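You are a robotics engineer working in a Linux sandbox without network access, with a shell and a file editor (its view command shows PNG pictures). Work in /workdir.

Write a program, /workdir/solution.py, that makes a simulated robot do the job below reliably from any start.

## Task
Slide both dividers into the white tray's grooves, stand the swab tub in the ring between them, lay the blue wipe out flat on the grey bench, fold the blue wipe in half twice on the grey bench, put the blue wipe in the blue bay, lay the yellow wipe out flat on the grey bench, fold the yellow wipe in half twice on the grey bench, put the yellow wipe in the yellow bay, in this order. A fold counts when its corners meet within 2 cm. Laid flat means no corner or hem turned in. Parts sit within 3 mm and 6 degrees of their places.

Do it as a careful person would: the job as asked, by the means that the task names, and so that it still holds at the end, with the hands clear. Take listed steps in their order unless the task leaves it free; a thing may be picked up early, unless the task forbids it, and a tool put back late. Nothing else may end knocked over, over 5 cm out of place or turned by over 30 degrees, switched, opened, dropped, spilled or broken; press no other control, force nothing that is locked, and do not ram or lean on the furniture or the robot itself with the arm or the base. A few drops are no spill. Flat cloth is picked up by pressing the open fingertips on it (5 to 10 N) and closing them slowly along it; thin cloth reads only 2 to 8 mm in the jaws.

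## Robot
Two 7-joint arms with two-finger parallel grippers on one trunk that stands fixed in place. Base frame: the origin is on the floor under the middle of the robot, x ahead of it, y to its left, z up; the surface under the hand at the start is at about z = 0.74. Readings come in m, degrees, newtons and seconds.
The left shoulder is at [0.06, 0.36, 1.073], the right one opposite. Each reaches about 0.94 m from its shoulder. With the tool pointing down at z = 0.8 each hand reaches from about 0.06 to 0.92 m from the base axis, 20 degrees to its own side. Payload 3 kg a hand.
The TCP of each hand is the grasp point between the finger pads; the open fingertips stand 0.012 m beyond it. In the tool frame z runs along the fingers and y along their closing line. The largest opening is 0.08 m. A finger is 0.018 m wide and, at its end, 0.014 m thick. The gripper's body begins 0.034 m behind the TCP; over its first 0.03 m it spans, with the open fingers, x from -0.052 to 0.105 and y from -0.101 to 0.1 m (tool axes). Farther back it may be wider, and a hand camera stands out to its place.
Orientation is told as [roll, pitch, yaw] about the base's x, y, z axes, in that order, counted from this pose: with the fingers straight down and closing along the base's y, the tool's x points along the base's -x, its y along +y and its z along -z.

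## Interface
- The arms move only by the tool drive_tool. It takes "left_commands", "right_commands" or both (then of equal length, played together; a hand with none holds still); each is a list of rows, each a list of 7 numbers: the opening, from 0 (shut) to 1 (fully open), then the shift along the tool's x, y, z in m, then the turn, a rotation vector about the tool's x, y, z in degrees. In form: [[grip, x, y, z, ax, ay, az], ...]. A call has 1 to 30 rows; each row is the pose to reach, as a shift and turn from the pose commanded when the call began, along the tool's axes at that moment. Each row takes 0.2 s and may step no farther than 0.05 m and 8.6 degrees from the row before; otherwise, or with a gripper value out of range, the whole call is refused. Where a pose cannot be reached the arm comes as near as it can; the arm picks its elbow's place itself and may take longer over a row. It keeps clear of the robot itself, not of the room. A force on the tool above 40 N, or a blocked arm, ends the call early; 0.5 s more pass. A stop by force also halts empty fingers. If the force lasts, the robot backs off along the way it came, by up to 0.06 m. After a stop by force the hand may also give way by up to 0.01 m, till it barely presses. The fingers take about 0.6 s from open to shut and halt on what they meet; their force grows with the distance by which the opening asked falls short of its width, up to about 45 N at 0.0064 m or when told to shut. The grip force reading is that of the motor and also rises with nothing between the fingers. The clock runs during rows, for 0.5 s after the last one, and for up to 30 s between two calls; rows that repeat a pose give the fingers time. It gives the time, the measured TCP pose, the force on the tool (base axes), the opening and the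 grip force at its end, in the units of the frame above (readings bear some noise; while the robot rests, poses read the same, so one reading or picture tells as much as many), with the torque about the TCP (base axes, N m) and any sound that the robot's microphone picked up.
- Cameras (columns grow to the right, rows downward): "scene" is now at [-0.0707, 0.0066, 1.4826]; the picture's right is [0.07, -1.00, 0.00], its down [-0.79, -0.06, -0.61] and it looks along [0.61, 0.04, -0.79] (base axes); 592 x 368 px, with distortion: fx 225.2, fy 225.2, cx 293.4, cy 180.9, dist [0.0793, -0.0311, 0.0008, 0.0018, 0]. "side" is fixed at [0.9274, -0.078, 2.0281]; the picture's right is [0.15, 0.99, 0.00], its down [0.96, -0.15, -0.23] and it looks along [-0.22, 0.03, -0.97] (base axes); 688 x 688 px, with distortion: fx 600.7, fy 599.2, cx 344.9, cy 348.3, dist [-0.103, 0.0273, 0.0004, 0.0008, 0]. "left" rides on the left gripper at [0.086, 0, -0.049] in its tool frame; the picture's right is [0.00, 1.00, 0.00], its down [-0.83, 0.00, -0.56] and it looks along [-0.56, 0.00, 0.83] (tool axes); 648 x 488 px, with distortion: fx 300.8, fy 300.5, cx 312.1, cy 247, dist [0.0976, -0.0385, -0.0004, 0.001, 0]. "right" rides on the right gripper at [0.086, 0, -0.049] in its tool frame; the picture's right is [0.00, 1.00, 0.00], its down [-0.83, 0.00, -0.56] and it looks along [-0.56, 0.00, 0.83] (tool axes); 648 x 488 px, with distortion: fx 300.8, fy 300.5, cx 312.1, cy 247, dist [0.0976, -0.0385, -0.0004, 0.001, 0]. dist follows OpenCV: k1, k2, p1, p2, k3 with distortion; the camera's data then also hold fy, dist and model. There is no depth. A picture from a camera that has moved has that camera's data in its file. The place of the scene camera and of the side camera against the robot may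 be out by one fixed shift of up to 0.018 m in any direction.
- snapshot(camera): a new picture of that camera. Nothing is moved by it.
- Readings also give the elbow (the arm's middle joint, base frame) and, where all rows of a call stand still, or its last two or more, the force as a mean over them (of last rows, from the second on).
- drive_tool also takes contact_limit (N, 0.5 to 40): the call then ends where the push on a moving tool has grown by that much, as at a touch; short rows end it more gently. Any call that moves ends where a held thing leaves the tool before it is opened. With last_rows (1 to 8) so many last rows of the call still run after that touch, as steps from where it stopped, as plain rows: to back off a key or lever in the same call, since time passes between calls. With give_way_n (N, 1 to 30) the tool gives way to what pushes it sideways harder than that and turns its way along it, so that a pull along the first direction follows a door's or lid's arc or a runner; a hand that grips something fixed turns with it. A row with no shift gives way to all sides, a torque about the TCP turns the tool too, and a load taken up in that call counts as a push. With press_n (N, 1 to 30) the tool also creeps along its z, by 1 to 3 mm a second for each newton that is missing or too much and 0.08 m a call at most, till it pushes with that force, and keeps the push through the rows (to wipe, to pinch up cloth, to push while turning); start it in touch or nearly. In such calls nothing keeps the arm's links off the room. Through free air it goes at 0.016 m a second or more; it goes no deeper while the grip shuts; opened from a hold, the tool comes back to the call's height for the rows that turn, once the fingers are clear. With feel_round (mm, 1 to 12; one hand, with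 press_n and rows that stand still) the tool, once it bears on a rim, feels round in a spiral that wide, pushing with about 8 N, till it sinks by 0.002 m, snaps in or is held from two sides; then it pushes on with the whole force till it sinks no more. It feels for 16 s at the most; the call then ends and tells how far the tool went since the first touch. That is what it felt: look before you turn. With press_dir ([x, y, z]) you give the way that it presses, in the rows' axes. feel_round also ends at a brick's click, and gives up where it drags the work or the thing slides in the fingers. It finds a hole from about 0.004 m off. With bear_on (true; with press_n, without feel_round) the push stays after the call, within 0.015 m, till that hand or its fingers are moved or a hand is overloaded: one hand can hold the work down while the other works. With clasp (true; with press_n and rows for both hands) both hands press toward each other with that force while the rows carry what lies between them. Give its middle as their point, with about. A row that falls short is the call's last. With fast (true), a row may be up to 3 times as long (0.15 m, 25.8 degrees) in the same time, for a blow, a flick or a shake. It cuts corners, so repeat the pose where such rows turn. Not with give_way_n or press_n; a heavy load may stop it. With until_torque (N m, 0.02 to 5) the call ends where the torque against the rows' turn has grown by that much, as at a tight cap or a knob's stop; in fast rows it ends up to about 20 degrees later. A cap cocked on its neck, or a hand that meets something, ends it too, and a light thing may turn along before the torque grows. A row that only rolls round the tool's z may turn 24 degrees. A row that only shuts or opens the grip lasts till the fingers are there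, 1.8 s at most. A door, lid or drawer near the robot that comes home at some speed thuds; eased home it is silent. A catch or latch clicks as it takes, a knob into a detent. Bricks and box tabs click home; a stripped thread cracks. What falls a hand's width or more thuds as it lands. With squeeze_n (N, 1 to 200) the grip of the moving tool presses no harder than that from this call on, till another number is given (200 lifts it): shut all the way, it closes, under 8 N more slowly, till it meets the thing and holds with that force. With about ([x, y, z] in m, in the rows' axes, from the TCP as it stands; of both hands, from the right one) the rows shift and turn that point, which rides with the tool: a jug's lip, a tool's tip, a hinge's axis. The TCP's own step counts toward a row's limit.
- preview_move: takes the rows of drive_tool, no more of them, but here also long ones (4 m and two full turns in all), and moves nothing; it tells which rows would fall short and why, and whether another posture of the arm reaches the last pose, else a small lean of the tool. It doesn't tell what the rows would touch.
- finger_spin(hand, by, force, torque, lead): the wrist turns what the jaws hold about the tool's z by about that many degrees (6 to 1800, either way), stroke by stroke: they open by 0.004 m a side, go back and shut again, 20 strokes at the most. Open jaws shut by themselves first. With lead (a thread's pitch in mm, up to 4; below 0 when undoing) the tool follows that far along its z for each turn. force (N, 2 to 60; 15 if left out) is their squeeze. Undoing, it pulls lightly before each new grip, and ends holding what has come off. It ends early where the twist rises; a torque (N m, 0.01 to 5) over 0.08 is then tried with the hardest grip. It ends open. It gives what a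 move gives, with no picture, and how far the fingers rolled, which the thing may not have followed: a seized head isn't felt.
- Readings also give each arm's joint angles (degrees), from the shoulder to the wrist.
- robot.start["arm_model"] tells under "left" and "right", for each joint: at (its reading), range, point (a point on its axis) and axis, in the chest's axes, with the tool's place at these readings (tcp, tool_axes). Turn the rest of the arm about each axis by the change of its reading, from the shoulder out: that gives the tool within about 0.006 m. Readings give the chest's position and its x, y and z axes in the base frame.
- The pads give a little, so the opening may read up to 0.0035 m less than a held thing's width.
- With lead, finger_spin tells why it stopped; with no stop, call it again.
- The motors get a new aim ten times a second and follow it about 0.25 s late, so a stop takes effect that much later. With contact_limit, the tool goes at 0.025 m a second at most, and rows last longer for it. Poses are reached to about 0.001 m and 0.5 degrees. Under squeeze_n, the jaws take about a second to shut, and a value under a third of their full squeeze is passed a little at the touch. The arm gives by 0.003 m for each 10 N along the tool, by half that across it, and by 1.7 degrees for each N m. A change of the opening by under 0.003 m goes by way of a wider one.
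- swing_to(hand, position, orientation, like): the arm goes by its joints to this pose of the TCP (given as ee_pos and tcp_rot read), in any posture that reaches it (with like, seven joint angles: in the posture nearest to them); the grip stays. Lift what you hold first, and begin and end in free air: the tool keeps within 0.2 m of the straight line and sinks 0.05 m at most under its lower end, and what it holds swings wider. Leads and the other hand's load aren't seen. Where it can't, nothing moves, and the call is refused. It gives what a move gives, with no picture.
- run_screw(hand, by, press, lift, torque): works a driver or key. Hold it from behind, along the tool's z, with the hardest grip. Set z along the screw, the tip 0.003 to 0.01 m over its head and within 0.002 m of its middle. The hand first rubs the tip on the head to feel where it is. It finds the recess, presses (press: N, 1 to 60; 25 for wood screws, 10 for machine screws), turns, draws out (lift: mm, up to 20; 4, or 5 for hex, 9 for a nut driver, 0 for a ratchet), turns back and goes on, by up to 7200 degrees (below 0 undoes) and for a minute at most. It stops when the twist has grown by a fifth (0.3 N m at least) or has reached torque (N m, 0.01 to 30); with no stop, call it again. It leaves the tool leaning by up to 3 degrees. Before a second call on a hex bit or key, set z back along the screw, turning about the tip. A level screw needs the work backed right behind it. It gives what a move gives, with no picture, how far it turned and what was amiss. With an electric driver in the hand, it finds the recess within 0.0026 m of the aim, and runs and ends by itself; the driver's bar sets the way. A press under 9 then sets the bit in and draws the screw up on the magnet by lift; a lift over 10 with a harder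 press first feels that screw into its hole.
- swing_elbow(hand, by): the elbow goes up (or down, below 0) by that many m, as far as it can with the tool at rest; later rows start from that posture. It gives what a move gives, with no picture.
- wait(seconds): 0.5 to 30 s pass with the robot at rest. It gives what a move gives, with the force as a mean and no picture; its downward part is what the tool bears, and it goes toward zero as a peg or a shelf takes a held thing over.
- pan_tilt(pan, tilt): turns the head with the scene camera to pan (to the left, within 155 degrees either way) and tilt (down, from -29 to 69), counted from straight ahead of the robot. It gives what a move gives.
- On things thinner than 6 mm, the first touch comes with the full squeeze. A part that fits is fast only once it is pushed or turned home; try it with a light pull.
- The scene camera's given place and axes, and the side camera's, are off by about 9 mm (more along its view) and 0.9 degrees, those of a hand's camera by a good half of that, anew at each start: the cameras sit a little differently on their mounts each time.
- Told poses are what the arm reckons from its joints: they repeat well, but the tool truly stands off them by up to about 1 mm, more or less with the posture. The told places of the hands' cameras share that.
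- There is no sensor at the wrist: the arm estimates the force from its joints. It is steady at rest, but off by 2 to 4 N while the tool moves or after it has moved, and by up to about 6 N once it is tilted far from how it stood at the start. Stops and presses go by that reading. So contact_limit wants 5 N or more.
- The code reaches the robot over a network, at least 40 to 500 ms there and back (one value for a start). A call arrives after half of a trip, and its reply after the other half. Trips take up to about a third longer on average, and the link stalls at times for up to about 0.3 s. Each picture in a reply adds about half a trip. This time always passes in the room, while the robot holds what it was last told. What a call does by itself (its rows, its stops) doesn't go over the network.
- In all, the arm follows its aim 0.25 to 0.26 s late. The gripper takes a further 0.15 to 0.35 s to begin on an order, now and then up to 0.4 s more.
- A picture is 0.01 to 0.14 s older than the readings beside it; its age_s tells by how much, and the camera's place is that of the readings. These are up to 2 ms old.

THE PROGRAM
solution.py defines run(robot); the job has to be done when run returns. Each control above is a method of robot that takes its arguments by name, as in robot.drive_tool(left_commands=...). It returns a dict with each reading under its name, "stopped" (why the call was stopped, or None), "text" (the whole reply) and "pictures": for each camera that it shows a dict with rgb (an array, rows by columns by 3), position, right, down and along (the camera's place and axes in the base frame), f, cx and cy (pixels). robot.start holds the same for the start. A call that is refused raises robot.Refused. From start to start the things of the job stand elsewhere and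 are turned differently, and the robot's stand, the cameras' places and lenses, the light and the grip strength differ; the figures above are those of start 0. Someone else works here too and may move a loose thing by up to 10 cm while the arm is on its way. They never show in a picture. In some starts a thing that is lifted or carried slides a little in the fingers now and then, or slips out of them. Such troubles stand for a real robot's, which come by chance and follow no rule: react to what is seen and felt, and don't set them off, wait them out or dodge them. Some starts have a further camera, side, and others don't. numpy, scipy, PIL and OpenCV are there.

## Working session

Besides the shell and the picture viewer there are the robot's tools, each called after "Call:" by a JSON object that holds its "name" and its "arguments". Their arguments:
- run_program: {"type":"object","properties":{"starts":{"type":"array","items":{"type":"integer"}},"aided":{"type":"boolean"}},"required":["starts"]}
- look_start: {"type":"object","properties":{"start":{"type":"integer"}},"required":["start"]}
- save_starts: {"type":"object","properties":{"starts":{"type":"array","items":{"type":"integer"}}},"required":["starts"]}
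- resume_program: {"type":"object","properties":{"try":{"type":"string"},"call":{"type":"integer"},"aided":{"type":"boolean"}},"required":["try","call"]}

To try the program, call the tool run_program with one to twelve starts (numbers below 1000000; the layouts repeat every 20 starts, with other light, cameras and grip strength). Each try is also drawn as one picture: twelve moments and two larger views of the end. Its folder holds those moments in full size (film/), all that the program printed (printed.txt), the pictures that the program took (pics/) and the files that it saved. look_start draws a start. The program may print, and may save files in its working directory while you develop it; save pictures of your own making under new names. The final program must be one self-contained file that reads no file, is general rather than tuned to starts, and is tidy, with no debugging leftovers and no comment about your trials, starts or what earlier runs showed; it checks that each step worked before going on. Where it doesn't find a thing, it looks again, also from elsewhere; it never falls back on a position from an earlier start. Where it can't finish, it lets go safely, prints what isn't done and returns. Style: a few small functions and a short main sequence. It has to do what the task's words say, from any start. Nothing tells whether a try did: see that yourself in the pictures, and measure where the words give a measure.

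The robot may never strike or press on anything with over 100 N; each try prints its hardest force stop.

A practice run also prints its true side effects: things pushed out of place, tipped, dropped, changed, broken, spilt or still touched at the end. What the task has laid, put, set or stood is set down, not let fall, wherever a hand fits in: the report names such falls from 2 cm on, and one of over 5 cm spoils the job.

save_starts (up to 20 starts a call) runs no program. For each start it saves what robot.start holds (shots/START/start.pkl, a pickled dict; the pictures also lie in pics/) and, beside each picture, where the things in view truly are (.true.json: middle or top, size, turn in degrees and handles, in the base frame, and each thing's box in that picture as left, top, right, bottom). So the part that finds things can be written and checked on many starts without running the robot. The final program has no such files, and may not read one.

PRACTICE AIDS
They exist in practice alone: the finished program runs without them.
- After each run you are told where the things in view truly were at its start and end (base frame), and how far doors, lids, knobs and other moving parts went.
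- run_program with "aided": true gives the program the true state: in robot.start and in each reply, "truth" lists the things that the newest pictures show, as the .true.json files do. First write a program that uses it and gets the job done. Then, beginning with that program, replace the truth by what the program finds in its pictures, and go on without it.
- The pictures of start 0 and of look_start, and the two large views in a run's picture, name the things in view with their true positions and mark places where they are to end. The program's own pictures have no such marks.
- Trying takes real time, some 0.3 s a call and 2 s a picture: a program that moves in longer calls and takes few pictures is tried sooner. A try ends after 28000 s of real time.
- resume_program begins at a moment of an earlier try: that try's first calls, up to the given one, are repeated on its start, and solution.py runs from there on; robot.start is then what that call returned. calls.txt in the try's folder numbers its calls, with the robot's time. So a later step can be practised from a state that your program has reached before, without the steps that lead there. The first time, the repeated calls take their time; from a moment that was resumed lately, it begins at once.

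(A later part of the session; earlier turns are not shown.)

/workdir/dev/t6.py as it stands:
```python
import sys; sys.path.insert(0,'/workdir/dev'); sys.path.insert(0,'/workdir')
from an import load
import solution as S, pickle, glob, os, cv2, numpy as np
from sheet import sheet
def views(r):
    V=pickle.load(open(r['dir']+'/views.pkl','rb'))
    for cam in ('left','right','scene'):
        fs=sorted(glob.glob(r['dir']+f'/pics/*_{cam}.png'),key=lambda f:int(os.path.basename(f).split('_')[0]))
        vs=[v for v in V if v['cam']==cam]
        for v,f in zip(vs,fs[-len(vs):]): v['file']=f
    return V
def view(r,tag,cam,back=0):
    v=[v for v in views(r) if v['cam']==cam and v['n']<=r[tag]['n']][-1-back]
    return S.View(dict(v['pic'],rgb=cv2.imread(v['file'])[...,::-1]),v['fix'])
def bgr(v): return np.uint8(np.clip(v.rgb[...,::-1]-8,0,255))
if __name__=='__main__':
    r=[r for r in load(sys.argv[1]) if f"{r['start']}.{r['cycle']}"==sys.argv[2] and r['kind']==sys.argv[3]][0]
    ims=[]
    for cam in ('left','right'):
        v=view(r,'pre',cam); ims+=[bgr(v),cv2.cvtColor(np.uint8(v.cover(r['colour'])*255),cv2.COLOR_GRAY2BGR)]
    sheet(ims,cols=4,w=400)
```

```bash
cd /workdir; cat dev/x_all.py dev/x_p3.py dev/harness.py; cat src/c_see.py; cat dev/ed.py; ls dev
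```

```text
def experiment(rig):
    V["limit"] = 2300
    both_calibrated(rig, True)
    stow_wipe(rig, "blue")
    stow_wipe(rig, "yellow")
    note("done at", rig.state["clock"])
    while time.time() - T0 < 1500:
        take_back(rig, "yellow")
        stow_wipe(rig, "yellow")

def experiment(rig):
    V["limit"] = 1000
    V["F2"] = lambda: pick((0.072, (0.024, 0.036), 0.008), (0.072, (0.017, 0.027), 0.007), (0.068, (0.019, 0.03), 0.007))
    both_calibrated(rig)
    for V["cycle"], colour in enumerate(("blue", "yellow")):
        V["colour"] = colour; ev("CYCLE")
        shape = quarter(rig, colour, halve(rig, colour, np.array(true(colour + " wipe")[0]["centre"])))
        if colour == "blue":
            approach(rig, {"right": ASIDE["right"]}, OPEN, 0.07)
            drag(rig, shape.middle, -20, OPEN, ((0.42, 0.25), 0), ((0.5, 0.48), 0))


# ================= development harness =================
from itertools import combinations
import builtins, time, pickle, traceback
_log = None
def print(*a, **k):
    global _log
    if _log is None:
        _log = open("log.txt", "w")
    builtins.print(*a, **k, file=_log); _log.flush()
np.set_printoptions(precision=4, suppress=True, linewidth=200)
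VIEWS = []
T0 = time.time()
class Spy:
    def __init__(self, robot):
        self._r = robot; self.start = robot.start; self.Refused = robot.Refused; self.n = 0; self.truth = robot.start.get("truth"); self.last = robot.start
        self.elbow = [0, 0]
    def __getattr__(self, name):
        f = getattr(self._r, name)
        def call(**kw):
            if time.time() - T0 > V.get("limit", 1800) and name == "snapshot" and kw["camera"] == "left": raise Failed("out of time")
            r = f(**kw); self.n += 1
            if r.get("truth") is not None and name == "snapshot": self.truth = r["truth"]
            if name == "snapshot":
                p = dict(r["pictures"][kw["camera"]]); p.pop("rgb")
                VIEWS.append(dict(n=self.n, cam=kw["camera"], pic=p, truth=r.get("truth"), fix=RIG.fix.get(kw["camera"]) if RIG else None, state={k: v for k, v in self.last.items() if k[:5] in ("left_", "right")}))
                print(f"[{self.n}] snap {kw['camera']} #{len(VIEWS)-1}")
            elif "clock" in r and "left_ee_pos" in r:
                self.last = r
                self.elbow = [max(self.elbow[0], r["left_elbow"][1]), min(self.elbow[1], r["right_elbow"][1])]
                hs = [h for h in HANDS if h + "_commands" in kw or kw.get("hand") == h]
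                o = {k: v for k, v in kw.items() if "commands" not in k}
                extra = [l for l in r["text"].split("\n") if not l.startswith(("left_", "right_", "clock", "chest", "head", "left joints", "right joints", "stops so far", "hardest press"))]
                print(f"[{self.n}] t{r['clock']} {name if name != 'drive_tool' else ''}{o or ''}", *[f"{h[0]}:{r[h+'_ee_pos']}{r[h+'_tcp_rot']} F{r[h+'_force']} w{r[h+'_gripper_width']} ey{r[h+'_elbow'][1]:.2f} j{[int(j) for j in r[h+'_joint angles']]}".replace(", ", ",") for h in hs], *[" !! " + e[:150] for e in extra])
            else:
                print(f"[{self.n}] {name}", r["text"][:300])
            return r
        return call
RIG = None
def true(name, rig=None):
    if RIG.robot.truth is None: return []
    RIG.robot.snapshot(camera="side")
    return [t for t in RIG.robot.truth if t["name"] == name]
def note(*a):
    print(*a); builtins.print(*a)
def run(robot):
    global RIG
    t = time.time()
    spy = Spy(robot)
    RIG = Rig(spy)
    try:
        experiment(RIG)
    except Exception:
        print(traceback.format_exc()); note(traceback.format_exc()[-150:])
    pickle.dump(VIEWS, open("views.pkl", "wb"))
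    note("real", round(time.time() - t), "elbows", spy.elbow)

LAYOUTS = np.array([[0.5614, 0.2642, 0.9982], [0.5837, 0.2151, 0.989], [0.4935, 0.2104, 1.0358], [0.5667, 0.2768, 1.0218], [0.5899, 0.2548, 1.057], [0.4728, 0.2177, 1.0291], [0.6048, 0.2848, 1.0611], [0.5467, 0.231, 1.0385], [0.6288, 0.2162, 1.0805], [0.6068, 0.3269, 1.0164], [0.5048, 0.2366, 1.064], [0.5453, 0.2087, 1.0472], [0.5826, 0.2271, 1.0307], [0.6056, 0.2264, 1.017], [0.4628, 0.2471, 1.0186], [0.4563, 0.256, 1.0283], [0.515, 0.2658, 1.0849], [0.5355, 0.2281, 0.9809], [0.5842, 0.266, 1.003], [0.5577, 0.2604, 1.0648]])
def layout(rig):
    return int(np.argmin(np.linalg.norm(LAYOUTS - rig.robot.start["left_ee_pos"], axis=1)))
def corners_of(colour, tag=""):
    t = true(colour + " wipe")
    if not t: return None, None
    t = t[0]
    C = np.array(t["own_corners"])
    note(tag, "d01,12,23,30,02,13", [int(round(1000 * np.linalg.norm(C[i] - C[j]))) for i, j in ((0, 1), (1, 2), (2, 3), (3, 0), (0, 2), (1, 3))], t["lies_open"], t["top_z"])
    print(t)
    return C, np.array(t["centre"])

V = dict(colour="blue")
EVENTS = open("events.txt", "w") if False else None
def ev(*a):
    global EVENTS
    if EVENTS is None: EVENTS = open("events.txt", "w")
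    s = " ".join(str(np.round(1000 * x, 1).tolist()).replace(" ", "") if isinstance(x, np.ndarray) else str(x) for x in a)
    print("EV", s); builtins.print(s, file=EVENTS); EVENTS.flush()
def mm(x):
    return str(np.round(1000 * np.array(x)).astype(int).tolist()).replace(" ", "")
def cloth():
    t = [t for t in (RIG.robot.truth or []) if t["name"] == V["colour"] + " wipe"]
    return t[0] if t else None
def stack(t, turn=0):
    C = np.array(t["own_corners"])[V.get("order", [0, 1, 2, 3])]
    R = placed(frame([0, 0, 0], -turn), C - C[3])[:3]
    return f"d{mm(R[:, 0])} e{mm(R[:, 1])} z{mm(R[:, 2])} top {t['top_z']} WORST {mm(max(np.linalg.norm(C[i] - C[j]) for i, j in combinations(range(4), 2)))}"
def mark(tag, *a):
    rig = RIG
    if tag == "survey":
        t = cloth(); s = [f"  see#{len(VIEWS)-1} t{rig.state['clock']:.0f} share {a[0].share:.2f}"]
        if t:
            C = np.array(t["own_corners"]); s += ["true", t["lies_open"], mm([np.linalg.norm(C[i] - C[j]) for i, j in ((0, 1), (1, 2), (2, 3), (3, 0), (0, 2), (1, 3))]), t["top_z"]]
        return ev(*s)
    if tag == "bay":
        t = true(V["colour"] + " wipe")
        if not t: return ev(tag, *a)
        C = np.array(t[0]["own_corners"])
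        return ev("BAY", *a[1:], stack(t[0], a[0]))
    if tag in ("pre", "held", "folded"):
        t = true(V["colour"] + " wipe")
        if not t: return ev(" ", tag)
        C = np.array(t[0]["own_corners"])
        if tag == "pre":
            n, mid, d, e = a[0], a[1], way(a[2]), way(a[2] + 90)
            V["n"] = n
            far = [i for i in range(4) if (C[i] - mid) @ d > 0]
            if len(far) != 2: V["pairs"] = []; return ev("odd")
            V["pairs"] = [(i, [j for j in ((i + 1) % 4, (i - 1) % 4) if j not in far][0]) for i in far]
            V["pairs"].sort(key=(lambda p: p[0] not in V.get("top", ())) if n == 2 else (lambda p: -C[p[0]] @ e))
            if n == 1: V["top"] = far
            else: (ot, ob), (it, ib) = V["pairs"]; V["order"] = [ot, it, ib, ob]
            V["line"] = [f"F{n} pre", mm([((C[i] + C[j] - 2 * mid) @ d, (C[i] - C[j]) @ e) for i, j in V["pairs"]])]
        elif tag == "held":
            if V["n"] == 2: ev("   held", *a, stack(t[0]))
        elif V["n"] == 2: ev(*V["line"], stack(t[0]))
        elif V["pairs"]: ev(*V["line"], "fold", mm([(C[i] - C[j])[:2] for i, j in V["pairs"]]), "WORST", mm(max(np.linalg.norm(C[i] - C[j]) for i, j in V["pairs"])))
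        return
    ev(tag, *a)

def both_calibrated(rig, parts=False):
    find_tray(rig)
    if parts:
        insert_dividers(rig); stand_tub(rig)
    ready_left(rig)

RECS = []
def begin(kind, **par):
    RECS.append(dict(kind=kind, par=par, t=RIG.state["clock"], colour=V["colour"], cycle=V.get("cycle")))
    return par
def rec(tag, shape=None, look=(), **kw):
    if not RECS: return
    for hand in look:
        if V.get("pics", 1): RIG.look(hand)
    if shape is None:
        t = true(V["colour"] + " wipe"); t = t[0] if t else None
    else:
        t = cloth(); kw.update(quad=shape.quad(), rim=np.float32(shape.rim[:, :2]), share=shape.share)
    if t: kw.update(C=np.array(t["own_corners"]), top=t["top_z"], open=t["lies_open"])
    RECS[-1][tag] = dict(kw, n=RIG.robot.n, poses={h: RIG.pose(h) for h in HANDS})
    RECS[-1]["order"] = V.get("order"); RECS[-1]["pairs"] = V.get("pairs")
    pickle.dump(RECS, open("recs.pkl", "wb"))
    return kw.get("C")
def worst(C):
    return max(np.linalg.norm(C[i] - C[j]) for i, j in combinations(range(4), 2))
def pair_up(C, mid, facing, n):
    if C is None: return
    d, e = way(facing), way(facing + 90)
    far = [i for i in range(4) if (C[i] - mid) @ d > 0]
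    if len(far) != 2 or (far[0] - far[1]) % 2 == 0: V["pairs"] = None; return
    V["pairs"] = [(i, [j for j in ((i + 1) % 4, (i - 1) % 4) if j not in far][0]) for i in far]
    V["pairs"].sort(key=(lambda p: p[0] not in V.get("top", ())) if n == 2 else (lambda p: -C[p[0]] @ e))
    if n == 1: V["top"] = far
    else: (ot, ob), (it, ib) = V["pairs"]; V["order"] = [ot, it, ib, ob]
RNG = None
def pick(*a):
    global RNG
    if RNG is None: RNG = np.random.default_rng(int(sum(np.asarray(p["rgb"]).sum() for p in RIG.robot.start.get("pictures", {}).values())) + 1)
    return a[RNG.integers(len(a))]


# ---------------------------------------------------------------- seeing a wipe

WIPE = 0.245        # side of a wipe
EDGE = 0.225        # of the bench, toward the robot
CELL = 0.001        # grain of the map of the bench


class Shape:
    """The silhouette of a wipe on the bench, around a place, as far as the views show it outside the tray."""

    def __init__(self, views, colour, around, tray=None, z=BENCH + 0.003, reach=0.26):
        self.origin = at_height(np.asarray(around) - reach, z)
        cells = self.points(np.moveaxis(np.indices([int(2 * reach / CELL)] * 2)[::-1], 0, -1))
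        cover, self.seen = np.ones(cells.shape[:2], np.float32), np.zeros(cells.shape[:2], bool)
        for view in views:
            pixels = np.float32(view.pixels(cells))
            free = ((pixels > 2) & (pixels < np.array(view.rgb.shape[1::-1]) * [1, 0.65] - 3)).all(2)
            coloured = cv2.remap(view.cover(colour), pixels, None, cv2.INTER_LINEAR)
            cover[free] = np.minimum(cover, coloured)[free]
            self.seen |= free
        if tray is not None:
            self.seen &= ~in_tray(tray, cells) & (cells[..., 0] > EDGE)
        _, labels, stats, _ = cv2.connectedComponentsWithStats(np.uint8(cover * self.seen > 0.5))
        sizes = np.r_[0, stats[1:, cv2.CC_STAT_AREA]]
        if sizes.max() < 1500:
            raise Failed(f"the {colour} wipe is not where it was")
        rim = outline(labels == sizes.argmax())
        self.mask = cv2.fillPoly(np.zeros(labels.shape, np.uint8), [np.int32(rim)], 1)
        self.share = self.mask.sum() * (CELL / WIPE) ** 2
        self.middle = self.points(np.argwhere(self.mask).mean(0)[::-1])
        rim = gaussian_filter1d(rim[::-1], 1.2, axis=0, mode="wrap")
        run = np.r_[0, np.cumsum(gap(rim, np.roll(rim, -1, 0)))]
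        rim = np.transpose([np.interp(np.arange(run[-1]), run, np.r_[c, c[0]]) for c in rim.T])
        inner = cv2.erode(np.uint8(self.seen), np.ones((7, 7)), borderValue=0)
        self.real = inner[tuple(np.int32(rim.round()).T[::-1])] > 0
        self.rim = self.points(rim)

    def points(self, cells):
        return self.origin + CELL * np.insert(np.asarray(cells, float), 2, 0, axis=-1)

    def inside(self, near, depth=0.04):
        """The place nearest to a point that lies so deep within the silhouette, or as deep as any."""
        deep = CELL * cv2.distanceTransform(self.mask, cv2.DIST_L2, 5)
        places = self.points(np.argwhere(deep >= min(depth, deep.max()))[:, ::-1])
        return places[gap(places, near).argmin()]

    def quad(self):
        """The corners, anticlockwise, of the four straight sides that fit the outline best."""
        rim = self.rim[self.real, :2]
        turn = cv2.minAreaRect(np.float32(rim))[2]
        outward = np.array([way(turn + 90 * k)[:2] for k in range(4)])
        reach = rim @ outward.T
        nearest = (reach - np.percentile(reach, 95, axis=0)).argmax(1)
        lines = []
        for k in range(4):
            side = rim[nearest == k] if (nearest == k).sum() > 5 else rim
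            u, v, x, y = cv2.fitLine(np.float32(side / CELL), cv2.DIST_HUBER, 0, 0.01, 0.001)[:, 0]
            lines.append([v, -u, (u * y - v * x) * CELL])
        meets = np.cross(lines, np.roll(lines, -1, 0))
        return np.c_[meets[:, :2] / (meets[:, 2:] + 1e-9), np.full(4, BENCH)]

    def tips(self):
        """The points of the outline that reach farthest into the corners of the quad."""
        return self.rim[(self.rim @ (self.quad() - self.middle).T).argmax(0)]

    def polygon(self):
        """The corners, anticlockwise, between which the outline runs nearly straight, and its turn at each."""
        corners = np.insert(cv2.approxPolyDP(np.float32(self.rim[:, :2]), 0.005, True)[:, 0], 2, BENCH, axis=1)
        while True:
            headings = heading((np.roll(corners, -1, 0) - corners).T)
            turns = wrap(headings - np.roll(headings, 1))
            if np.abs(turns).min() > 16:
                return corners, turns
            corners = np.delete(corners, np.abs(turns).argmin(), 0)

    def hems(self):
        """Pairs of holds, two hands apart, inside the straight stretches of the outline; the likeliest hem first."""
        corners, turns = self.polygon()
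        sides = np.roll(corners, -1, 0) - corners
        lengths, headings = np.linalg.norm(sides, axis=1), heading(sides.T)
        square = np.exp(-((turns - 92) / 15) ** 2)
        square *= np.minimum(np.minimum(lengths, np.roll(lengths, 1)) / 0.05, 1)
        scores = np.where(lengths < 1.06 * WIPE, lengths, 0.08) ** 2 * (0.15 + np.maximum(square, np.roll(square, -1)))
        scores *= 1 - 0.15 * np.sin(np.radians(headings))
        pairs = []
        for k in np.argsort(-scores):
            span = max(lengths[k] - 0.036, 0.1)
            first = 0.018 if square[k] > np.roll(square, -1)[k] else lengths[k] - 0.018 - span
            holds = placed(frame(corners[k], headings[k]), box((first, first + span), (0.026,), (0,)))
            pairs.append(np.array([self.inside(hold, 0.015) for hold in holds]))
        return [pair for pair in pairs if gap(*pair) > 0.084]

    def lack(self):
        """The heading of the side on which the outline falls shortest of the whole square that fits it best."""
        rim, fits = self.rim[::3], []
        for turn in range(360):
            axes = np.array([way(turn), way(turn + 90)])
            across = rim @ axes.T
            middle = across.min(0) + WIPE / 2
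            depth = WIPE / 2 - np.abs(across - middle).max(1)
            fits.append((np.abs(np.minimum(depth - 0.002, 0.01)).sum(), turn, middle @ axes))
        _, turn, middle = min(fits)
        side = box((1,), np.linspace(-1, 1, 13), (0,)) * WIPE / 2
        return max(turn + np.arange(0, 360, 90), key=lambda out: gap(placed(frame(middle, out), side)[:, None], rim).min(1).sum())
A, B, C, D, E, F = [f'/workdir/src/{n}.py' for n in 'a_core b_parts c_see d_cloth e_fold f_main'.split()]
def sub(path, old, new, count=1):
    s = open(path).read(); assert old in s, (path, old); open(path, 'w').write(s.replace(old, new) if count == 0 else s.replace(old, new, count))
def between(path, a, b, new):
    s = open(path).read(); i = s.index(a); j = s.index(b, i) if b else len(s); open(path, 'w').write(s[:i] + new + s[j:])
an.py
base.py
cal0.pkl
cal0.py
cal1.pkl
cal13.pkl
cal2.pkl
corn.py
crum.py
div.py
e1.py
e2.py
ed.py
f1.py
f2.py
feat.py
fl.py
flp.py
harness.py
hem.py
hem2.py
hem3.py
lg.py
log.txt
mos.py
off.py
pics.py
res.py
sh1.py
sheet.py
show.py
stalls.pkl
steps.py
t1.py
t10.py
t11.py
t12.py
t13.py
t14.py
t15.py
t16.py
t17.py
t18.py
t19.py
t2.py
t20.py
t21.py
t22.py
t23.py
t3.py
t4.py
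t5.py
t6.py
t7.py
t8.py
t9.py
tub.py
tub2.py
tub3.py
tubs.pkl
vis0.py
x_air.py
x_all.py
x_b1.py
x_b2.py
x_b3.py
x_b4.py
x_b5.py
x_b6.py
x_cl1.py
x_cl2.py
x_cl3.py
x_cl4.py
x_cl5.py
x_cl6.py
x_cl7.py
x_cl8.py
x_common.py
x_cyc.py
x_drag.py
x_f2.py
x_fix.py
x_g.py
x_h1.py
x_hop.py
x_mid.py
x_one.py
x_p2.py
x_p3.py
x_p4.py
x_par.py
x_parts.py
x_r.py
x_s.py
x_scr.py
x_sd.py
x_slide.py
x_t.py
x_tr.py
x_trial.py
x_v.py
```

```bash
cd /workdir; cat src/b_parts.py; ls runs/061_start164 | head -30; grep -n "stroke" -B6 -A14 runs/061_start164/printed.txt | cut -c1-170 | head -80
```

```text
# ---------------------------------------------------------------- the tray and its parts

FLOOR = BENCH + 0.004                       # top of the tray's floor
BAY = {"blue": 0.111, "yellow": -0.111}     # middles of the bays, along the tray
GROOVES = (-0.029, 0.029)
LABEL = (box((-0.0527, 0.0527), (-0.0527, 0.0527), (0,))[:, None] + disc(0.007, count=16)).reshape(-1, 3)
DIVIDER = [np.r_[box((-0.0015, 0.0015), (-0.0848, 0.0848), (0.004, 0.039)),
                 box((-0.0015, 0.0015), (-0.081, 0.081), (0.0,))],
           box((-0.006, 0.006), (-0.022, 0.022), (0.039, 0.057))]
LID = [np.r_[disc(0.021, 0.074), disc(0.021, 0.09)]]
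ASIDE = {"left": tool((0.52, 0.33, 0.85), -30), "right": tool((0.46, -0.36, 0.82), 10)}
ON_BENCH = np.array([0.02, 0.02, 1e-5, 1e-5, 1e-5, 0.3])    # how a standing thing may differ from a guess


def over_bench(point):
    return 0.2 < point[0] < 1.03 and abs(point[1]) < 0.7


def spot(view, colour, z, least=12):
    """The patches of a colour over the bench, each with its middle."""
    found = [(view.middle(blob, z), blob) for blob in view.blobs(colour, least)]
    return [(middle, blob) for middle, blob in found if over_bench(middle)]


def guess_tray(view):
    """The tray's rough pose: a blue and a yellow label with white floor between them."""
    best, brightest = None, 1.15 * np.median(view.rgb)
    labels = [[middle for middle, blob in spot(view, colour, FLOOR, 40) if 0.007 < view.area(blob, FLOOR) < 0.018]
              for colour in BAY]
    for blue, yellow in product(*labels):
        pose = frame((blue + yellow) / 2, heading(blue - yellow) - 90)
        floor = view.pixels(placed(pose, box((-0.05, -0.04, 0.04, 0.05), (-0.01, 0, 0.01), (0,))))
        light = np.median(cv2.remap(view.rgb, np.float32([floor]), None, cv2.INTER_LINEAR).min(2))
        if abs(gap(blue, yellow) - 2 * BAY["blue"]) < 0.035 and light > brightest:
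            best, brightest = pose, light
    return best


def label_edges(view, tray, colours=tuple(BAY)):
    edges = []
    for colour in colours:
        near = [blob for middle, blob in spot(view, colour, FLOOR, 400)
                if gap(middle, placed(tray, [0, BAY[colour], 0])) < 0.065]
        if near:
            edges.append((view, view.edge(near[0], colour), LABEL + [0, BAY[colour], 0]))
    return edges


def calibrate(rig, hand, tray, poses, doubt):
    """Fits the hand camera's mounting error and the tray's pose to the labels seen from the poses."""
    edges = []
    for pose in poses:
        rig.travel(hand, pose)
        edges += label_edges(rig.look(hand), tray)
    if len(edges) <= len(poses):
        return False

    def residuals(x):
        return np.concatenate([misfit(nudged(view.told, x[:6]), rays, [placed(nudged(tray, x[6:]), label)])
                               for view, rays, label in edges])

    x, share = solve(residuals, [0.003] * 3 + [0.004] * 3 + [doubt, doubt, 1e-4, 1e-6, 1e-6, 5 * doubt])
    print("calib", hand, np.round(x, 4), share)  # DEV
    if share > 0.7:
        rig.fix[hand], rig.tray = x[:6], nudged(tray, x[6:])
    return share > 0.7


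def find_tray(rig):
    """Finds the tray and calibrates the right hand's camera on it."""
    for lookout in (None, (0.6, -0.3, BENCH), (0.6, -0.1, BENCH)):
        if lookout:
            rig.travel("right", viewpoint(lookout, 0.45, 0, 15))
        tray = guess_tray(rig.look("right" if lookout else "scene"))
        round_it = ((0.3, -65, 10), (0.25, 0, 0), (0.3, 65, 10), (0.33, 0, 22))
        if tray is not None and calibrate(rig, "right", tray, [viewpoint(tray[:3, 3], *how) for how in round_it], 0.02):
            return
    raise Failed("the tray was not found")


def follow_tray(rig, bare=tuple(BAY)):
    """Finds the tray anew by its bare labels, in case it has been moved."""
    for distance in (0.3, 0.42):
        rig.travel("right", viewpoint(rig.tray[:3, 3], distance, 0, 0, 12), 0.2)
        view = rig.look("right")
        for guess in (rig.tray, guess_tray(view)):
            edges = [] if guess is None else label_edges(view, guess, bare)
            if len(edges) < len(bare):
                continue
            x, share = solve(lambda x: np.concatenate([misfit(view.pose, rays, [placed(nudged(guess, x), label)])
                                                       for _, rays, label in edges]), ON_BENCH)
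            print("tray", np.round(x[[0, 1, 5]], 4), round(share, 2))  # DEV
            if share > 0.6:
                if gap(placed(nudged(guess, x), LABEL), placed(rig.tray, LABEL)).max() > 0.002:
                    rig.tray = nudged(guess, x)
                return
    raise Failed("the tray is no longer to be found")


def ready_left(rig):
    """Calibrates the left hand's camera on the tray, with the right hand out of its way."""
    for _ in range(3):
        follow_tray(rig)
        rig.move("right", tool([0.56, -0.38, 0.92]), ASIDE["right"])
        over = placed(rig.tray, [-0.04, 0.15, 0.2])
        if calibrate(rig, "left", rig.tray, [tool(over, -20), tool(over, -85, -10), tool(over, -150)], 0.0005):
            return
        rig.travel("left", ASIDE["left"])
    raise Failed("the left hand's camera does not show the tray")


def fit_things(view, colour, blobs, model, guesses, spread):
    """Refines the poses of like things by the outlines of their patches; gives them and the share that fits."""
    rays = np.concatenate([view.edge(blob, colour) for blob in blobs] + [np.empty((0, 3))])
    if len(rays) < 20:
        return guesses, 0.0

    def poses(x):
        return [nudged(guess, part) for guess, part in zip(guesses, x.reshape(-1, 6))]

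    x, share = solve(lambda x: misfit(view.pose, rays, [placed(p, solid) for p in poses(x) for solid in model]),
                     np.tile(spread, len(guesses)))
    print("fit", colour, [np.round(coordinates("right", p @ FINGERS_DOWN), 4).tolist() for p in poses(x)], round(share, 2))  # DEV
    return poses(x), share


def in_tray(tray, point):
    return (np.abs(placed(np.linalg.inv(tray), point)[..., :2]) < (0.09, 0.195)).all(-1)


def divider_in_rest(view, tray, count):
    """Pose of the nearest of so many dividers that stand in the rest."""
    blobs = [blob for middle, blob in spot(view, "red", BENCH + 0.03, 150) if not in_tray(tray, middle)]
    if not blobs:
        return None
    points = view.on_plane(np.argwhere(np.any(blobs, 0))[::5, ::-1], BENCH + 0.03)
    yaw = wrap(heading(np.linalg.eigh(np.cov(points[:, :2].T))[1][:, 0]), 180)
    rest = frame(at_height(points.mean(0), BENCH + 0.006), yaw)
    guesses = [rest @ frame([0.044 * (k - (count - 1) / 2), 0, 0]) for k in range(count)]
    poses, share = fit_things(view, "red", blobs, DIVIDER, guesses, ON_BENCH)
    return poses[0] if share > 0.4 else None


def standing_tub(view):
    lids = spot(view, "green", BENCH + 0.085, 100)
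    if not lids:
        return None
    middle, blob = lids[0]
    (pose,), share = fit_things(view, "green", [blob], LID, [frame(at_height(middle, BENCH))], ON_BENCH * [1, 1, 1, 1, 1, 1e-4])
    return pose if share > 0.3 else None


def holding(rig):
    return 0.035 < rig.width("right") < 0.048


def take(rig, find, grasp_of):
    """Homes in on a part with the right hand and lifts it; gives its pose in the hand, if it is held."""
    rig.opening["right"] = OPEN
    for _ in range(5):
        part = find(rig.look("right"))
        if part is None:
            return None
        grasp = grasp_of(part)
        hover = grasp @ frame([0, 0, -0.065])
        if np.linalg.norm(hover[:3, 3] - rig.place("right")) < 0.008:
            break
        rig.travel("right", hover, 0.12)
    rig.opening["right"] = 0.066
    if not rig.move("right", hover, grasp, step=0.015):
        rig.grip(["right"], 0.0)
    held = np.linalg.inv(rig.pose("right")) @ part
    rig.move("right", shifted(rig.pose("right"), 0.03 * UP), step=0.01)
    return held if holding(rig) else None


def lower_into(rig, goal, shifts, near):
    """Lowers the held part till it is that near its seat, trying to the sides where it lands on a rim."""
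    for shift in shifts:
        height = min(rig.place("right")[2] - goal[2, 3] + 0.005, 0.065)
        rig.move("right", shifted(rig.pose("right"), 0.003 * UP), shifted(goal, shift + height * UP), step=0.012)
        if not holding(rig):
            return False
        rig.move("right", shifted(goal, shift - 0.003 * UP), contact_limit=8)
        print("depth short", rig.place("right") - goal[:3, 3])  # DEV
        if rig.place("right")[2] - goal[2, 3] < near:
            return True
    return False


def release(rig):
    rig.grip(["right"], 0.06)
    rig.move("right", shifted(rig.pose("right"), 0.07 * UP))


def pushed_home(rig, top, force):
    """Presses on a part with the shut fingers; tells whether its top is where it belongs."""
    rig.grip(["right"], 0.0)
    rig.travel("right", tool(top + (FINGERTIP + 0.025) * UP, -90), 0.13)
    touched = rig.move("right", tool(top + (FINGERTIP - 0.008) * UP, -90), contact_limit=force)
    error = rig.place("right")[2] - FINGERTIP - top[2]
    print("pushed home", bool(touched), error)  # DEV
    rig.move("right", shifted(rig.pose("right"), 0.06 * UP))
    return touched and abs(error) < 0.004


def put_back(rig, grasp):
    """Returns the held part to where it was taken."""
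    if holding(rig):
        rig.travel("right", shifted(grasp, 0.04 * UP))
        lower_into(rig, grasp, np.outer([0, 1, -1], 0.003 * at_height(grasp[:3, 0], 0)), 0.01)
        release(rig)


def seat_divider(rig, seat, held):
    """Slides the held divider down its grooves, allowing for how it has shifted in the fingers."""
    for least_tilt in (0.07, 0.0):
        rig.travel("right", shifted(seat, 0.075 * UP) @ np.linalg.inv(held), 0.14)
        view, expected = rig.look("right"), rig.pose("right") @ held
        (seen,), _ = fit_things(view, "red", view.blobs("red", 1000)[:1], DIVIDER, [expected],
                                [0.008, 0.001, 0.008, 0.01, 0.15, 0.02])
        print("in hand change", np.round(coordinates("right", np.linalg.inv(expected) @ seen @ FINGERS_DOWN), 4))  # DEV
        if gap(seen[:3, 2], expected[:3, 2]) < least_tilt and abs(seat[:, 0] @ (seen - expected)[:, 3]) < 0.003:
            seen = shifted(expected, (seen - expected)[2, 3] * UP)
        held = np.linalg.inv(rig.pose("right")) @ seen
        if lower_into(rig, seat @ np.linalg.inv(held), np.outer([0, 1, -1, 2, -2], 0.0016 * seat[:3, 0]), 0.02):
            return True
    return False


def insert_divider(rig, groove, count):
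    for attempt in range(4):
        rig.opening["right"] = OPEN
        rig.travel("right", viewpoint(placed(rig.tray, [0.17, 0, 0]), 0.36, 25 * (attempt % 2), 0))
        held = take(rig, lambda view: divider_in_rest(view, rig.tray, count),
                    lambda divider: reaching("right", placed(divider, [0, 0, 0.054]), heading(divider[:3, 0])))
        if held is None:
            continue
        grasp = shifted(rig.pose("right"), -0.03 * UP)
        follow_tray(rig)
        seat = rig.tray @ frame([0, groove, 0], -90)
        if not seat_divider(rig, seat, held):
            put_back(rig, grasp)
            continue
        release(rig)
        if any(pushed_home(rig, placed(seat, [0, 0, 0.057]), force) for force in (7, 15)):
            return
        break
    raise Failed("a divider would not go into its grooves")


def insert_dividers(rig):
    for done, groove in enumerate(GROOVES):
        insert_divider(rig, groove, len(GROOVES) - done)


def stand_tub(rig):
    for attempt in range(5):
        rig.opening["right"] = OPEN
        lids = spot(rig.look("scene"), "green", BENCH + 0.08, 4)
        place = lids[0][0] if lids else placed(rig.tray, [0.15 * (attempt != 1), (0.25, 0, 0.1, 0.4, 0.25)[attempt], 0])
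        rig.travel("right", viewpoint(place, 0.3, 20, -10), 0.18)
        held = take(rig, standing_tub,
                    lambda tub: reaching("right", placed(tub, [0, 0, 0.068]), heading(tub[:3, 3] - SHOULDER["right"])))
        if held is None:
            continue
        grasp, yaw = shifted(rig.pose("right"), -0.03 * UP), rig.state["right_tcp_rot"][2]
        follow_tray(rig)
        goal = rig.tray @ frame(np.zeros(3), -90 - yaw) @ np.linalg.inv(held)
        rig.travel("right", shifted(goal, 0.075 * UP))
        if not lower_into(rig, goal, [np.zeros(3), *(0.002 * way(side) for side in (-90, 90, 0, 180))], 0.005):
            put_back(rig, grasp)
            continue
        release(rig)
        if any(pushed_home(rig, placed(rig.tray, [0, 0, 0.09]), force) for force in (7, 15)):
            return
        break
    raise Failed("the swab tub would not go into its ring")
calls.txt
events.txt
film
film.png
log.txt
pics
printed.txt
recs.pkl
solution.py
views.pkl
```

```bash
cd /workdir; cat runs/061_start164/events.txt | cut -c1-150 | head -70; grep -n "EV stroke" -B8 -A10 runs/061_start164/log.txt | cut -c1-260 | head -40; cat dev/flp.py; ls runs/061_start164/pics | head -80 | tr '\n' ' '
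```

```text
CYCLE
  see#22 t126 share 0.35 true 0.36 [89,81,197,160,154,199] 0.805
fetch
  see#23 t142 share 0.52 true 0.52 [120,207,158,176,180,275] 0.769
scrape 129
  see#24 t158 share 0.56 true 0.55 [136,212,146,212,229,278] 0.775
missed [0.0,3.4]
two [0.0,3.4]
  see#26 t191 share 0.56 true 0.55 [105,195,148,213,191,279] 0.774
missed [0.0,9.1]
two [0.0,9.1]
  see#28 t233 share 0.57 true 0.56 [106,200,150,216,196,282] 0.773
two [1.9,3.4]
  see#30 t282 share 0.39 true 0.38 [76,209,84,133,177,191] 0.768
two [3.4,3.8]
  see#32 t330 share 0.34 true 0.34 [65,83,71,126,86,149] 0.771
two [2.3,2.3]
  see#34 t371 share 0.28 true 0.28 [90,139,19,111,117,145] 0.78
missed [0.8,4.6]
two [0.8,4.6]
  see#36 t418 share 0.30 true 0.3 [95,145,25,115,121,155] 0.772
two [3.4,3.4]
  see#38 t471 share 0.41 true 0.41 [89,152,118,126,139,197] 0.775
scrape 198
  see#39 t487 share 0.65 true 0.65 [66,185,216,149,210,198] 0.772
scrape 80
  see#40 t505 share 0.79 true 0.78 [161,226,211,240,304,290] 0.762
scrape 268
  see#41 t522 share 0.92 true 0.91 [242,215,218,240,319,327] 0.76
    even? 0 0.921 [246,219,235,239] 6 8
scrape 277
  see#42 t540 share 0.95 true 0.94 [242,237,210,240,324,333] 0.754
    even? 0 0.947 [237,230,245,241] 12 12
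scrape 451
  see#43 t558 share 0.98 true 0.96 [242,238,221,243,327,340] 0.755
    even? 0 0.978 [239,243,242,245] 11 12
scrape 629
  see#44 t575 share 0.95 true 0.94 [242,240,212,240,325,335] 0.754
    even? 0 0.953 [238,231,245,241] 11 12
stroke
  see#46 t594 share 0.25 true 0.96 [240,241,228,240,337,335] 0.753
two [2.3,1.9]
  see#49 t630 share 0.20 true 0.62 [243,110,143,144,220,227] 0.776
two [2.3,2.7]
  see#52 t669 share 0.12 true 0.35 [216,67,142,51,153,196] 0.787
scrape 100
  see#54 t679 share 0.13 true 0.35 [216,67,142,51,153,196] 0.787
scrape 93
  see#56 t688 share 0.15 true 0.35 [216,67,142,51,153,196] 0.787
scrape 90
  see#58 t697 share 0.17 true 0.35 [216,67,142,51,153,196] 0.787
scrape 101
  see#60 t706 share 0.20 true 0.35 [216,67,142,51,153,196] 0.787
two [1.9,3.8]
  see#63 t747 share 0.11 true 0.32 [179,84,77,41,105,146] 0.788
scrape 99
  see#65 t756 share 0.13 true 0.32 [179,84,77,41,105,146] 0.788
scrape 95
  see#67 t765 share 0.15 true 0.32 [179,84,77,41,105,146] 0.788
scrape 93
  see#69 t775 share 0.18 true 0.32 [179,84,77,41,105,146] 0.788
two [2.3,4.9]
  see#72 t812 share 0.12 true 0.3 [148,76,51,34,81,119] 0.79
scrape 100
  see#74 t821 share 0.13 true 0.3 [148,76,51,34,81,119] 0.79
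scrape 107
  see#76 t829 share 0.14 true 0.3 [148,76,51,34,81,119] 0.79
scrape 110
  see#78 t838 share 0.16 true 0.3 [148,76,51,34,81,119] 0.79
scrape 105
358-EV   see#44 t575 share 0.95 true 0.94 [242,240,212,240,325,335] 0.754
359-EV     even? 0 0.953 [238,231,245,241] 11 12
360-[299] t578.4  l:[0.3125,0.0833,0.8097][-0.3,-9.7,-48.0] F[-1.6,-0.6,-1.0] w0.0 ey0.30 j[14,11,19,159,-62,1,47] r:[0.4814,-0.0703,0.8093][0.0,-9.8,28.6] F[0.8,0.3,2.8] w0.0 ey-0.32 j[1,24,26,137,-45,14,40]
361-[300] t579.4  r:[0.482,-0.0705,0.7726][0.0,-9.8,28.6] F[1.0,-1.0,1.3] w0.0 ey-0.30 j[8,30,18,134,-52,10,46]
362-[301] t581.0  r:[0.4827,-0.0699,0.7547][-0.2,-10.4,28.6] F[0.6,-0.1,8.6] w0.0 ey-0.29 j[12,32,14,132,-56,8,50]
363-[302] t581.8  r:[0.4828,-0.0697,0.7547][-0.2,-10.3,28.6] F[0.1,-0.6,8.4] w0.0 ey-0.29 j[12,33,14,132,-56,8,50]
364-[303] t586.6  l:[0.2663,0.1276,0.7561][0.0,-10.0,-48.3] F[-0.7,-0.6,-0.1] w0.0 ey0.31 j[1,23,28,154,-123,9,101]
365-[304] t587.8  l:[0.2654,0.1278,0.8137][0.0,-9.8,-48.4] F[-1.1,0.2,0.6] w0.0 ey0.31 j[8,6,21,164,-90,0,71] r:[0.4827,-0.0715,0.8116][-0.2,-10.3,28.6] F[1.2,1.2,2.7] w0.0 ey-0.32 j[2,24,25,137,-45,13,40]
366:EV stroke
367-[305] t590.1  r:[0.4607,-0.3604,0.819][0.5,0.1,10.0] F[3.1,0.4,-0.4] w0.0802 ey-0.40 j[-39,11,35,154,-20,17,4]
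368-[306] t593.4  l:[0.2971,0.0996,0.8373][0.0,-4.7,-48.3] F[-1.1,-0.5,0.1] w0.0802 ey0.16 j[99,29,-65,142,-122,-32,118]  !! left hand out of reach, approached as far as the arm can: row 2 (row 2: joint 6, 7 at its end (1 is at the shoulder); short by 0.017 m 
369-[307] snap left #45
370-[308] t594.5  l:[0.2985,0.0998,0.8374][0.0,-4.7,-48.3] F[-1.7,0.7,1.3] w0.0802 ey0.16 j[99,29,-64,142,-122,-32,118]  !! left hand out of reach, approached as far as the arm can: row 1 (row 1: joint 6, 7 at its end (1 is at the shoulder); short by 0.033 m a
371-[309] snap left #46
372-EV   see#46 t594 share 0.25 true 0.96 [240,241,228,240,337,335] 0.753
373-[310] t596.5  l:[0.3496,0.1022,0.8239][-0.1,-0.4,-80.1] F[-1.4,-1.2,0.6] w0.0699 ey0.18 j[68,29,-35,126,-147,-32,109]
374-[311] t597.5  l:[0.3492,0.1033,0.7726][0.0,0.2,-80.1] F[-2.4,-1.5,1.5] w0.0699 ey0.15 j[67,36,-34,126,-136,-29,98]
375-[312] t599.1  l:[0.3507,0.1033,0.7537][0.1,0.1,-79.9] F[-0.4,-0.6,5.0] w0.0699 ey0.15 j[64,38,-31,126,-134,-27,96]
376-[313] t599.9  l:[0.3507,0.1033,0.7537][0.1,0.1,-79.9] F[-1.2,-0.1,8.2] w0.0699 ey0.15 j[64,38,-31,126,-134,-27,96]
from t6 import *
import re
ims=[]
for spec in sys.argv[2:]:
    st,a,b=spec.split(':'); d=glob.glob(f'/workdir/runs/{sys.argv[1]}_start{st}')[0]
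    V=views(dict(dir=d)); L=[l for l in open(d+'/events.txt') if 'even?' not in l]
    seen=[(int(re.search(r'#(\d+)',l)[1]),l.split()[3],' '.join(L[i+1].split()[:2]) if i+1<len(L) else '') for i,l in enumerate(L) if 'see#' in l]
    for k,share,act in seen[int(a):int(b) if b else None]:
        v=V[k]; vw=S.View(dict(v['pic'],rgb=cv2.imread(v['file'])[...,::-1]),v['fix'])
        g=np.indices((300,300))*0.00115
        P=np.dstack([0.575-g[0],0.185-g[1],np.full((300,300),0.745)])
        im=cv2.remap(bgr(vw),np.float32(vw.pixels(P)),None,cv2.INTER_CUBIC)
        im=np.uint8(np.clip(im*(190/np.percentile(im,97)),0,255))
        cv2.putText(im,f"{st} {share} {act}",(4,16),0,0.55,(255,255,255),1); ims.append(im)
import os
sheet(ims,cols=int(os.environ.get("C",10)),w=int(os.environ.get("W",196)))
000_left.json 000_left.png 000_right.json 000_right.png 000_scene.json 000_scene.png 000_side.json 000_side.png 001_scene.json 001_scene.png 003_right.json 003_right.png 006_right.json 006_right.png 008_right.json 008_right.png 011_right.json 011_right.png 013_right.json 013_right.png 015_right.json 015_right.png 022_right.json 022_right.png 024_right.json 024_right.png 036_right.json 036_right.png 039_right.json 039_right.png 045_right.json 045_right.png 048_right.json 048_right.png 059_scene.json 059_scene.png 061_right.json 061_right.png 064_right.json 064_right.png 070_right.json 070_right.png 084_right.json 084_right.png 088_left.json 088_left.png 091_left.json 091_left.png 093_left.json 093_left.png 094_scene.json 094_scene.png 096_left.json 096_left.png 106_left.json 106_left.png 116_left.json 116_left.png 131_side.json 131_side.png 138_left.json 138_left.png 152_side.json 152_side.png 159_left.json 159_left.png 177_side.json 177_side.png 187_left.json 187_left.png 204_side.json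 204_side.png 214_left.json 214_left.png 228_side.json 228_side.png 238_left.json 238_left.png 252_side.json 252_side.png 
```

```bash
cd /workdir; grep -n "Traceback" -B22 runs/061_start160/log.txt | cut -c1-420 | head -60; tail -12 runs/061_start160/events.txt
```

```text
664-[555] t1240.2  l:[0.4012,-0.0446,0.7542][-0.2,-0.4,-102.1] F[1.5,0.1,3.7] w0.07 ey0.42 j[155,-86,-106,121,-95,73,-4]
665-[556] t1241.4  l:[0.4013,-0.0446,0.7541][-0.2,-0.4,-102.0] F[1.5,0.8,4.2] w0.07 ey0.42 j[155,-86,-106,121,-95,73,-4]
666-[557] t1244.2  l:[0.36,0.0065,0.754][-0.3,0.0,-175.8] F[0.7,-0.9,5.1] w0.07 ey0.46 j[148,-80,-108,133,-95,70,-74]
667-[558] t1245.7  l:[0.3596,0.0079,0.8227][-0.3,0.2,-175.7] F[1.6,2.7,-0.4] w0.07 ey0.47 j[144,-76,-99,137,-87,74,-75]
668-[559] t1249.8  l:[0.3574,0.0532,0.809][0.1,-9.3,-86.2] F[0.1,2.6,-1.2] w0.0318 ey0.55 j[130,-79,-103,146,-96,64,10] r:[0.3636,-0.0401,0.8078][0.0,-8.9,94.0] F[-1.3,0.6,0.2] w0.0325 ey-0.30 j[5,18,34,150,-19,9,-37]
669-[560] t1251.7  l:[0.3563,0.0538,0.7718][0.1,-8.8,-86.2] F[1.0,1.4,-0.4] w0.0318 ey0.54 j[132,-81,-108,144,-102,63,11] r:[0.3635,-0.038,0.7725][0.0,-8.9,94.1] F[-1.6,-0.4,0.3] w0.0325 ey-0.28 j[15,24,22,148,-25,4,-33]
670-[561] t1253.6  l:[0.3563,0.0531,0.7562][0.0,-8.9,-85.8] F[-0.5,1.9,10.0] w0.0322 ey0.54 j[133,-82,-110,143,-104,62,12] r:[0.364,-0.039,0.7551][-0.1,-8.9,94.0] F[-0.3,-1.2,5.6] w0.0325 ey-0.26 j[19,27,18,147,-26,1,-32]
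671-[562] t1254.8  l:[0.3563,0.0532,0.7564][0.0,-8.8,-85.7] F[1.4,1.2,4.2] w0.0322 ey0.54 j[133,-81,-110,143,-104,62,12] r:[0.3641,-0.039,0.7551][-0.1,-8.9,94.0] F[-0.8,-1.2,6.4] w0.0325 ey-0.26 j[19,27,18,147,-26,1,-32]
672-[563] t1258.8  l:[0.3567,0.053,0.7572][-0.2,-9.0,-86.0] F[1.9,2.1,3.3] w0.0091 ey0.54 j[133,-81,-110,143,-103,62,12] r:[0.3648,-0.0392,0.7557][-0.2,-9.2,93.8] F[-0.7,1.2,0.6] w0.0088 ey-0.27 j[19,27,18,147,-26,1,-32]  !! stopped in row 7 (left hand): the held thing left the tool; the commanded pose is now the measured one
673-[564] t1260.5  l:[0.3566,0.053,0.7568][-0.2,-9.1,-86.0] F[0.5,3.3,7.2] w0.0024 ey0.54 j[133,-81,-110,143,-104,62,12] r:[0.3648,-0.039,0.7553][-0.2,-9.2,93.8] F[-1.3,-0.2,7.0] w0.0024 ey-0.26 j[19,27,18,147,-26,1,-31]
674-[565] t1271.4  l:[0.3566,0.053,0.7568][-0.2,-9.1,-86.0] F[0.4,3.2,8.2] w0.0024 ey0.54 j[133,-81,-110,143,-104,62,12] r:[0.3647,-0.039,0.7553][-0.2,-9.2,93.8] F[-1.7,0.3,6.7] w0.0024 ey-0.26 j[19,27,18,147,-26,1,-31]
675-[566] t1272.5  l:[0.3566,0.053,0.7568][-0.2,-9.1,-86.0] F[0.6,3.3,8.1] w0.0024 ey0.54 j[133,-81,-110,143,-104,62,12] r:[0.3647,-0.039,0.7553][-0.2,-9.2,93.8] F[-1.8,0.1,6.6] w0.0024 ey-0.26 j[19,27,18,147,-26,1,-31]
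676-[567] snap side #87
677-[568] t1275.0  l:[0.3569,0.0542,0.7912][-0.2,-9.0,-86.0] F[0.4,1.7,-2.0] w0.0024 ey0.54 j[131,-79,-105,145,-99,63,11] r:[0.3638,-0.0395,0.7915][0.2,-9.1,93.8] F[-0.6,-0.5,-0.1] w0.0024 ey-0.29 j[9,21,29,149,-22,6,-35]
678-[569] t1278.5  l:[0.5287,0.0555,1.0053][0.2,-9.0,-89.9] F[2.3,0.8,-0.2] w0.0024 ey0.52 j[133,-74,-81,119,-69,81,-15] r:[0.5295,-0.0363,1.0038][0.1,-8.8,90.0] F[-1.0,0.5,0.2] w0.0024 ey-0.33 j[-17,9,51,122,0,46,-56]
679-[570] t1282.6  l:[0.321,0.0572,0.7599][0.0,-9.0,-90.3] F[1.5,3.6,0.9] w0.0024 ey0.54 j[132,-80,-111,148,-105,62,11] r:[0.321,-0.0367,0.76][-0.3,-9.1,90.0] F[-1.4,0.5,0.2] w0.0024 ey-0.25 j[28,24,13,152,-29,-2,-20]
680-[571] t1289.2  l:[0.3209,0.0572,0.76][-0.1,-9.0,-90.3] F[1.6,2.3,-0.2] w0.0403 ey0.54 j[132,-80,-111,148,-105,62,11] r:[0.3207,-0.0359,0.7598][-0.3,-9.1,90.1] F[-1.3,0.7,-0.1] w0.0403 ey-0.25 j[28,24,13,152,-29,-2,-20]
681-[572] t1290.7  l:[0.3209,0.0576,0.8132][-0.1,-9.0,-90.3] F[1.9,3.1,-1.9] w0.0406 ey0.55 j[129,-79,-102,151,-97,65,10] r:[0.3205,-0.036,0.8136][-0.3,-9.0,90.1] F[-2.1,0.9,-0.3] w0.0403 ey-0.29 j[7,15,35,155,-22,5,-26]
682-[573] t1293.0  l:[0.3639,0.0835,0.8204][-0.1,-8.9,-90.1] F[0.1,0.7,-0.2] w0.0406 ey0.56 j[125,-71,-102,149,-91,59,2] r:[0.3651,-0.065,0.8194][0.2,-9.0,90.0] F[-1.1,-0.8,0.0] w0.0403 ey-0.32 j[-5,16,41,154,-19,9,-36]  !! the left forearm leant on something, up to 32 N  !! stopped in row 4 (left hand): the arm was blocked (forearm on something outside); the commanded pose is now the measured one
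683-[574] t1294.8  l:[0.3689,0.0856,0.8208][-0.2,-9.1,-90.3] F[1.7,1.1,0.7] w0.0406 ey0.57 j[124,-76,-101,148,-92,63,1] r:[0.3705,-0.0669,0.8198][0.2,-9.0,90.0] F[-0.1,-1.0,-0.4] w0.0403 ey-0.32 j[-6,16,42,153,-19,9,-37]  !! the left forearm leant on something, up to 38 N  !! stopped in row 2 (left hand): the arm was blocked (forearm on something outside); the commanded pose is now the measured one
684-[575] t1296.9  l:[0.3726,0.0869,0.8219][-0.3,-9.1,-90.5] F[0.9,1.7,-0.5] w0.0406 ey0.56 j[125,-70,-102,148,-89,57,0] r:[0.3767,-0.0702,0.8206][0.2,-9.0,90.0] F[-1.7,0.8,-0.4] w0.0403 ey-0.32 j[-7,16,42,153,-19,10,-38]  !! the left forearm leant on something, up to 31 N  !! stopped in row 2 (left hand): the arm was blocked (forearm on something outside); the commanded pose is now the measured one
685-[576] t1298.3  l:[0.3892,0.0979,0.8229][-0.3,-9.2,-90.2] F[-0.6,3.1,-0.8] w0.0406 ey0.57 j[123,-70,-102,147,-88,57,-2] r:[0.3914,-0.081,0.823][0.1,-9.0,90.0] F[-1.6,-0.4,-0.5] w0.0403 ey-0.33 j[-10,16,43,152,-18,11,-41]  !! the left forearm leant on something, up to 18 N  !! stopped in row 2 (left hand): the arm was blocked (forearm on something outside); the commanded pose is now the measured one
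686:Traceback (most recent call last):
    even? 2 0.28 [149,127,119,128] 17 22
    even? 2 0.28 [149,127,119,128] 17 22
BAD3
  see#80 t1098 share 0.27 true 0.27 [10,26,28,10,36,4] 0.769
two [2.1,4.6]
  see#82 t1149 share 0.30 true 0.29 [52,75,62,173,112,134] 0.771
two [2.4,2.4]
  see#84 t1193 share 0.37 true 0.36 [51,113,80,202,162,156] 0.776
scrape 63
  see#85 t1216 share 0.44 true 0.44 [87,93,156,218,180,161] 0.78
scrape 134
  see#86 t1234 share 0.43 true 0.43 [93,79,155,212,170,158] 0.773
```

```bash
cd /workdir; grep -n "EV back" -B12 runs/061_start166/log.txt | cut -c1-330 | head -40; grep -n "pushed home" runs/061_start166/log.txt; echo; for d in runs/06[1-5]_*; do n=$(grep -c "out of reach" $d/log.txt); [ "$n" != 0 ] && echo $d $n; done
```

```text
404-[330] t648.5  r:[0.6417,-0.4064,0.8907][-0.8,0.0,-0.4] F[0.5,-1.6,-1.7] w0.0 ey-0.26 j[45,31,-51,118,33,45,-26]
405-[331] t652.7  r:[0.6419,-0.4081,0.8137][0.2,0.1,90.2] F[-1.3,0.5,-0.5] w0.0604 ey-0.29 j[25,34,-29,118,28,35,-114]
406-[332] t653.7  r:[0.6423,-0.4078,0.7717][-0.2,-0.4,90.1] F[0.4,-1.7,-1.9] w0.0604 ey-0.30 j[21,39,-25,116,32,31,-116]
407-[333] t654.9  r:[0.6425,-0.408,0.761][0.0,0.1,89.6] F[0.1,0.1,4.3] w0.0604 ey-0.29 j[21,40,-24,115,32,30,-115]
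408-[334] t655.7  r:[0.6424,-0.4081,0.7611][0.0,0.1,89.6] F[0.1,0.9,3.3] w0.0604 ey-0.29 j[21,40,-24,115,32,30,-115]
409-[335] t663.1  r:[0.6424,-0.4079,0.7611][-0.3,0.4,89.4] F[-0.1,-1.7,4.4] w0.0053 ey-0.30 j[21,40,-24,116,32,29,-115]
410-[336] t663.9  r:[0.6425,-0.4079,0.7611][-0.3,0.4,89.4] F[0.0,-1.8,4.4] w0.0053 ey-0.30 j[21,40,-24,116,32,29,-115]
411-[337] t667.1  r:[0.6438,-0.4093,1.0818][-0.2,0.4,89.4] F[2.4,-2.2,-3.5] w0.0053 ey-0.35 j[33,7,-40,109,5,64,-97]
412-[338] t673.8  r:[0.3886,0.0096,0.8005][0.4,-0.6,90.3] F[-0.6,-1.8,-1.0] w0.0053 ey-0.20 j[61,22,-11,137,13,21,-52]
413-[339] t674.8  r:[0.3573,0.0096,0.7649][0.4,-0.6,90.3] F[-0.6,1.5,1.6] w0.0053 ey-0.18 j[64,26,-9,139,19,15,-53]
414-[340] t685.4  r:[0.357,0.0099,0.7637][0.3,-0.1,90.3] F[-0.8,-1.1,-0.3] w0.0503 ey-0.17 j[64,26,-10,139,18,15,-52]
415-[341] t686.6  r:[0.3565,0.0098,0.8131][0.3,-0.1,90.3] F[1.6,-2.6,-3.4] w0.0503 ey-0.21 j[68,18,-14,141,13,21,-48]
416:EV back
35:pushed home True 0.0007662922769656744
61:pushed home True 0.0006662924891204236
88:pushed home True 0.0005662923830430655

runs/061_start161 1
runs/061_start162 1
runs/061_start163 1
runs/061_start164 232
runs/061_start165 1
runs/061_start166 3
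runs/061_start167 2
runs/061_start168 1
runs/061_start169 1
runs/061_start170 1
runs/061_start171 1
runs/065_start167 1
```

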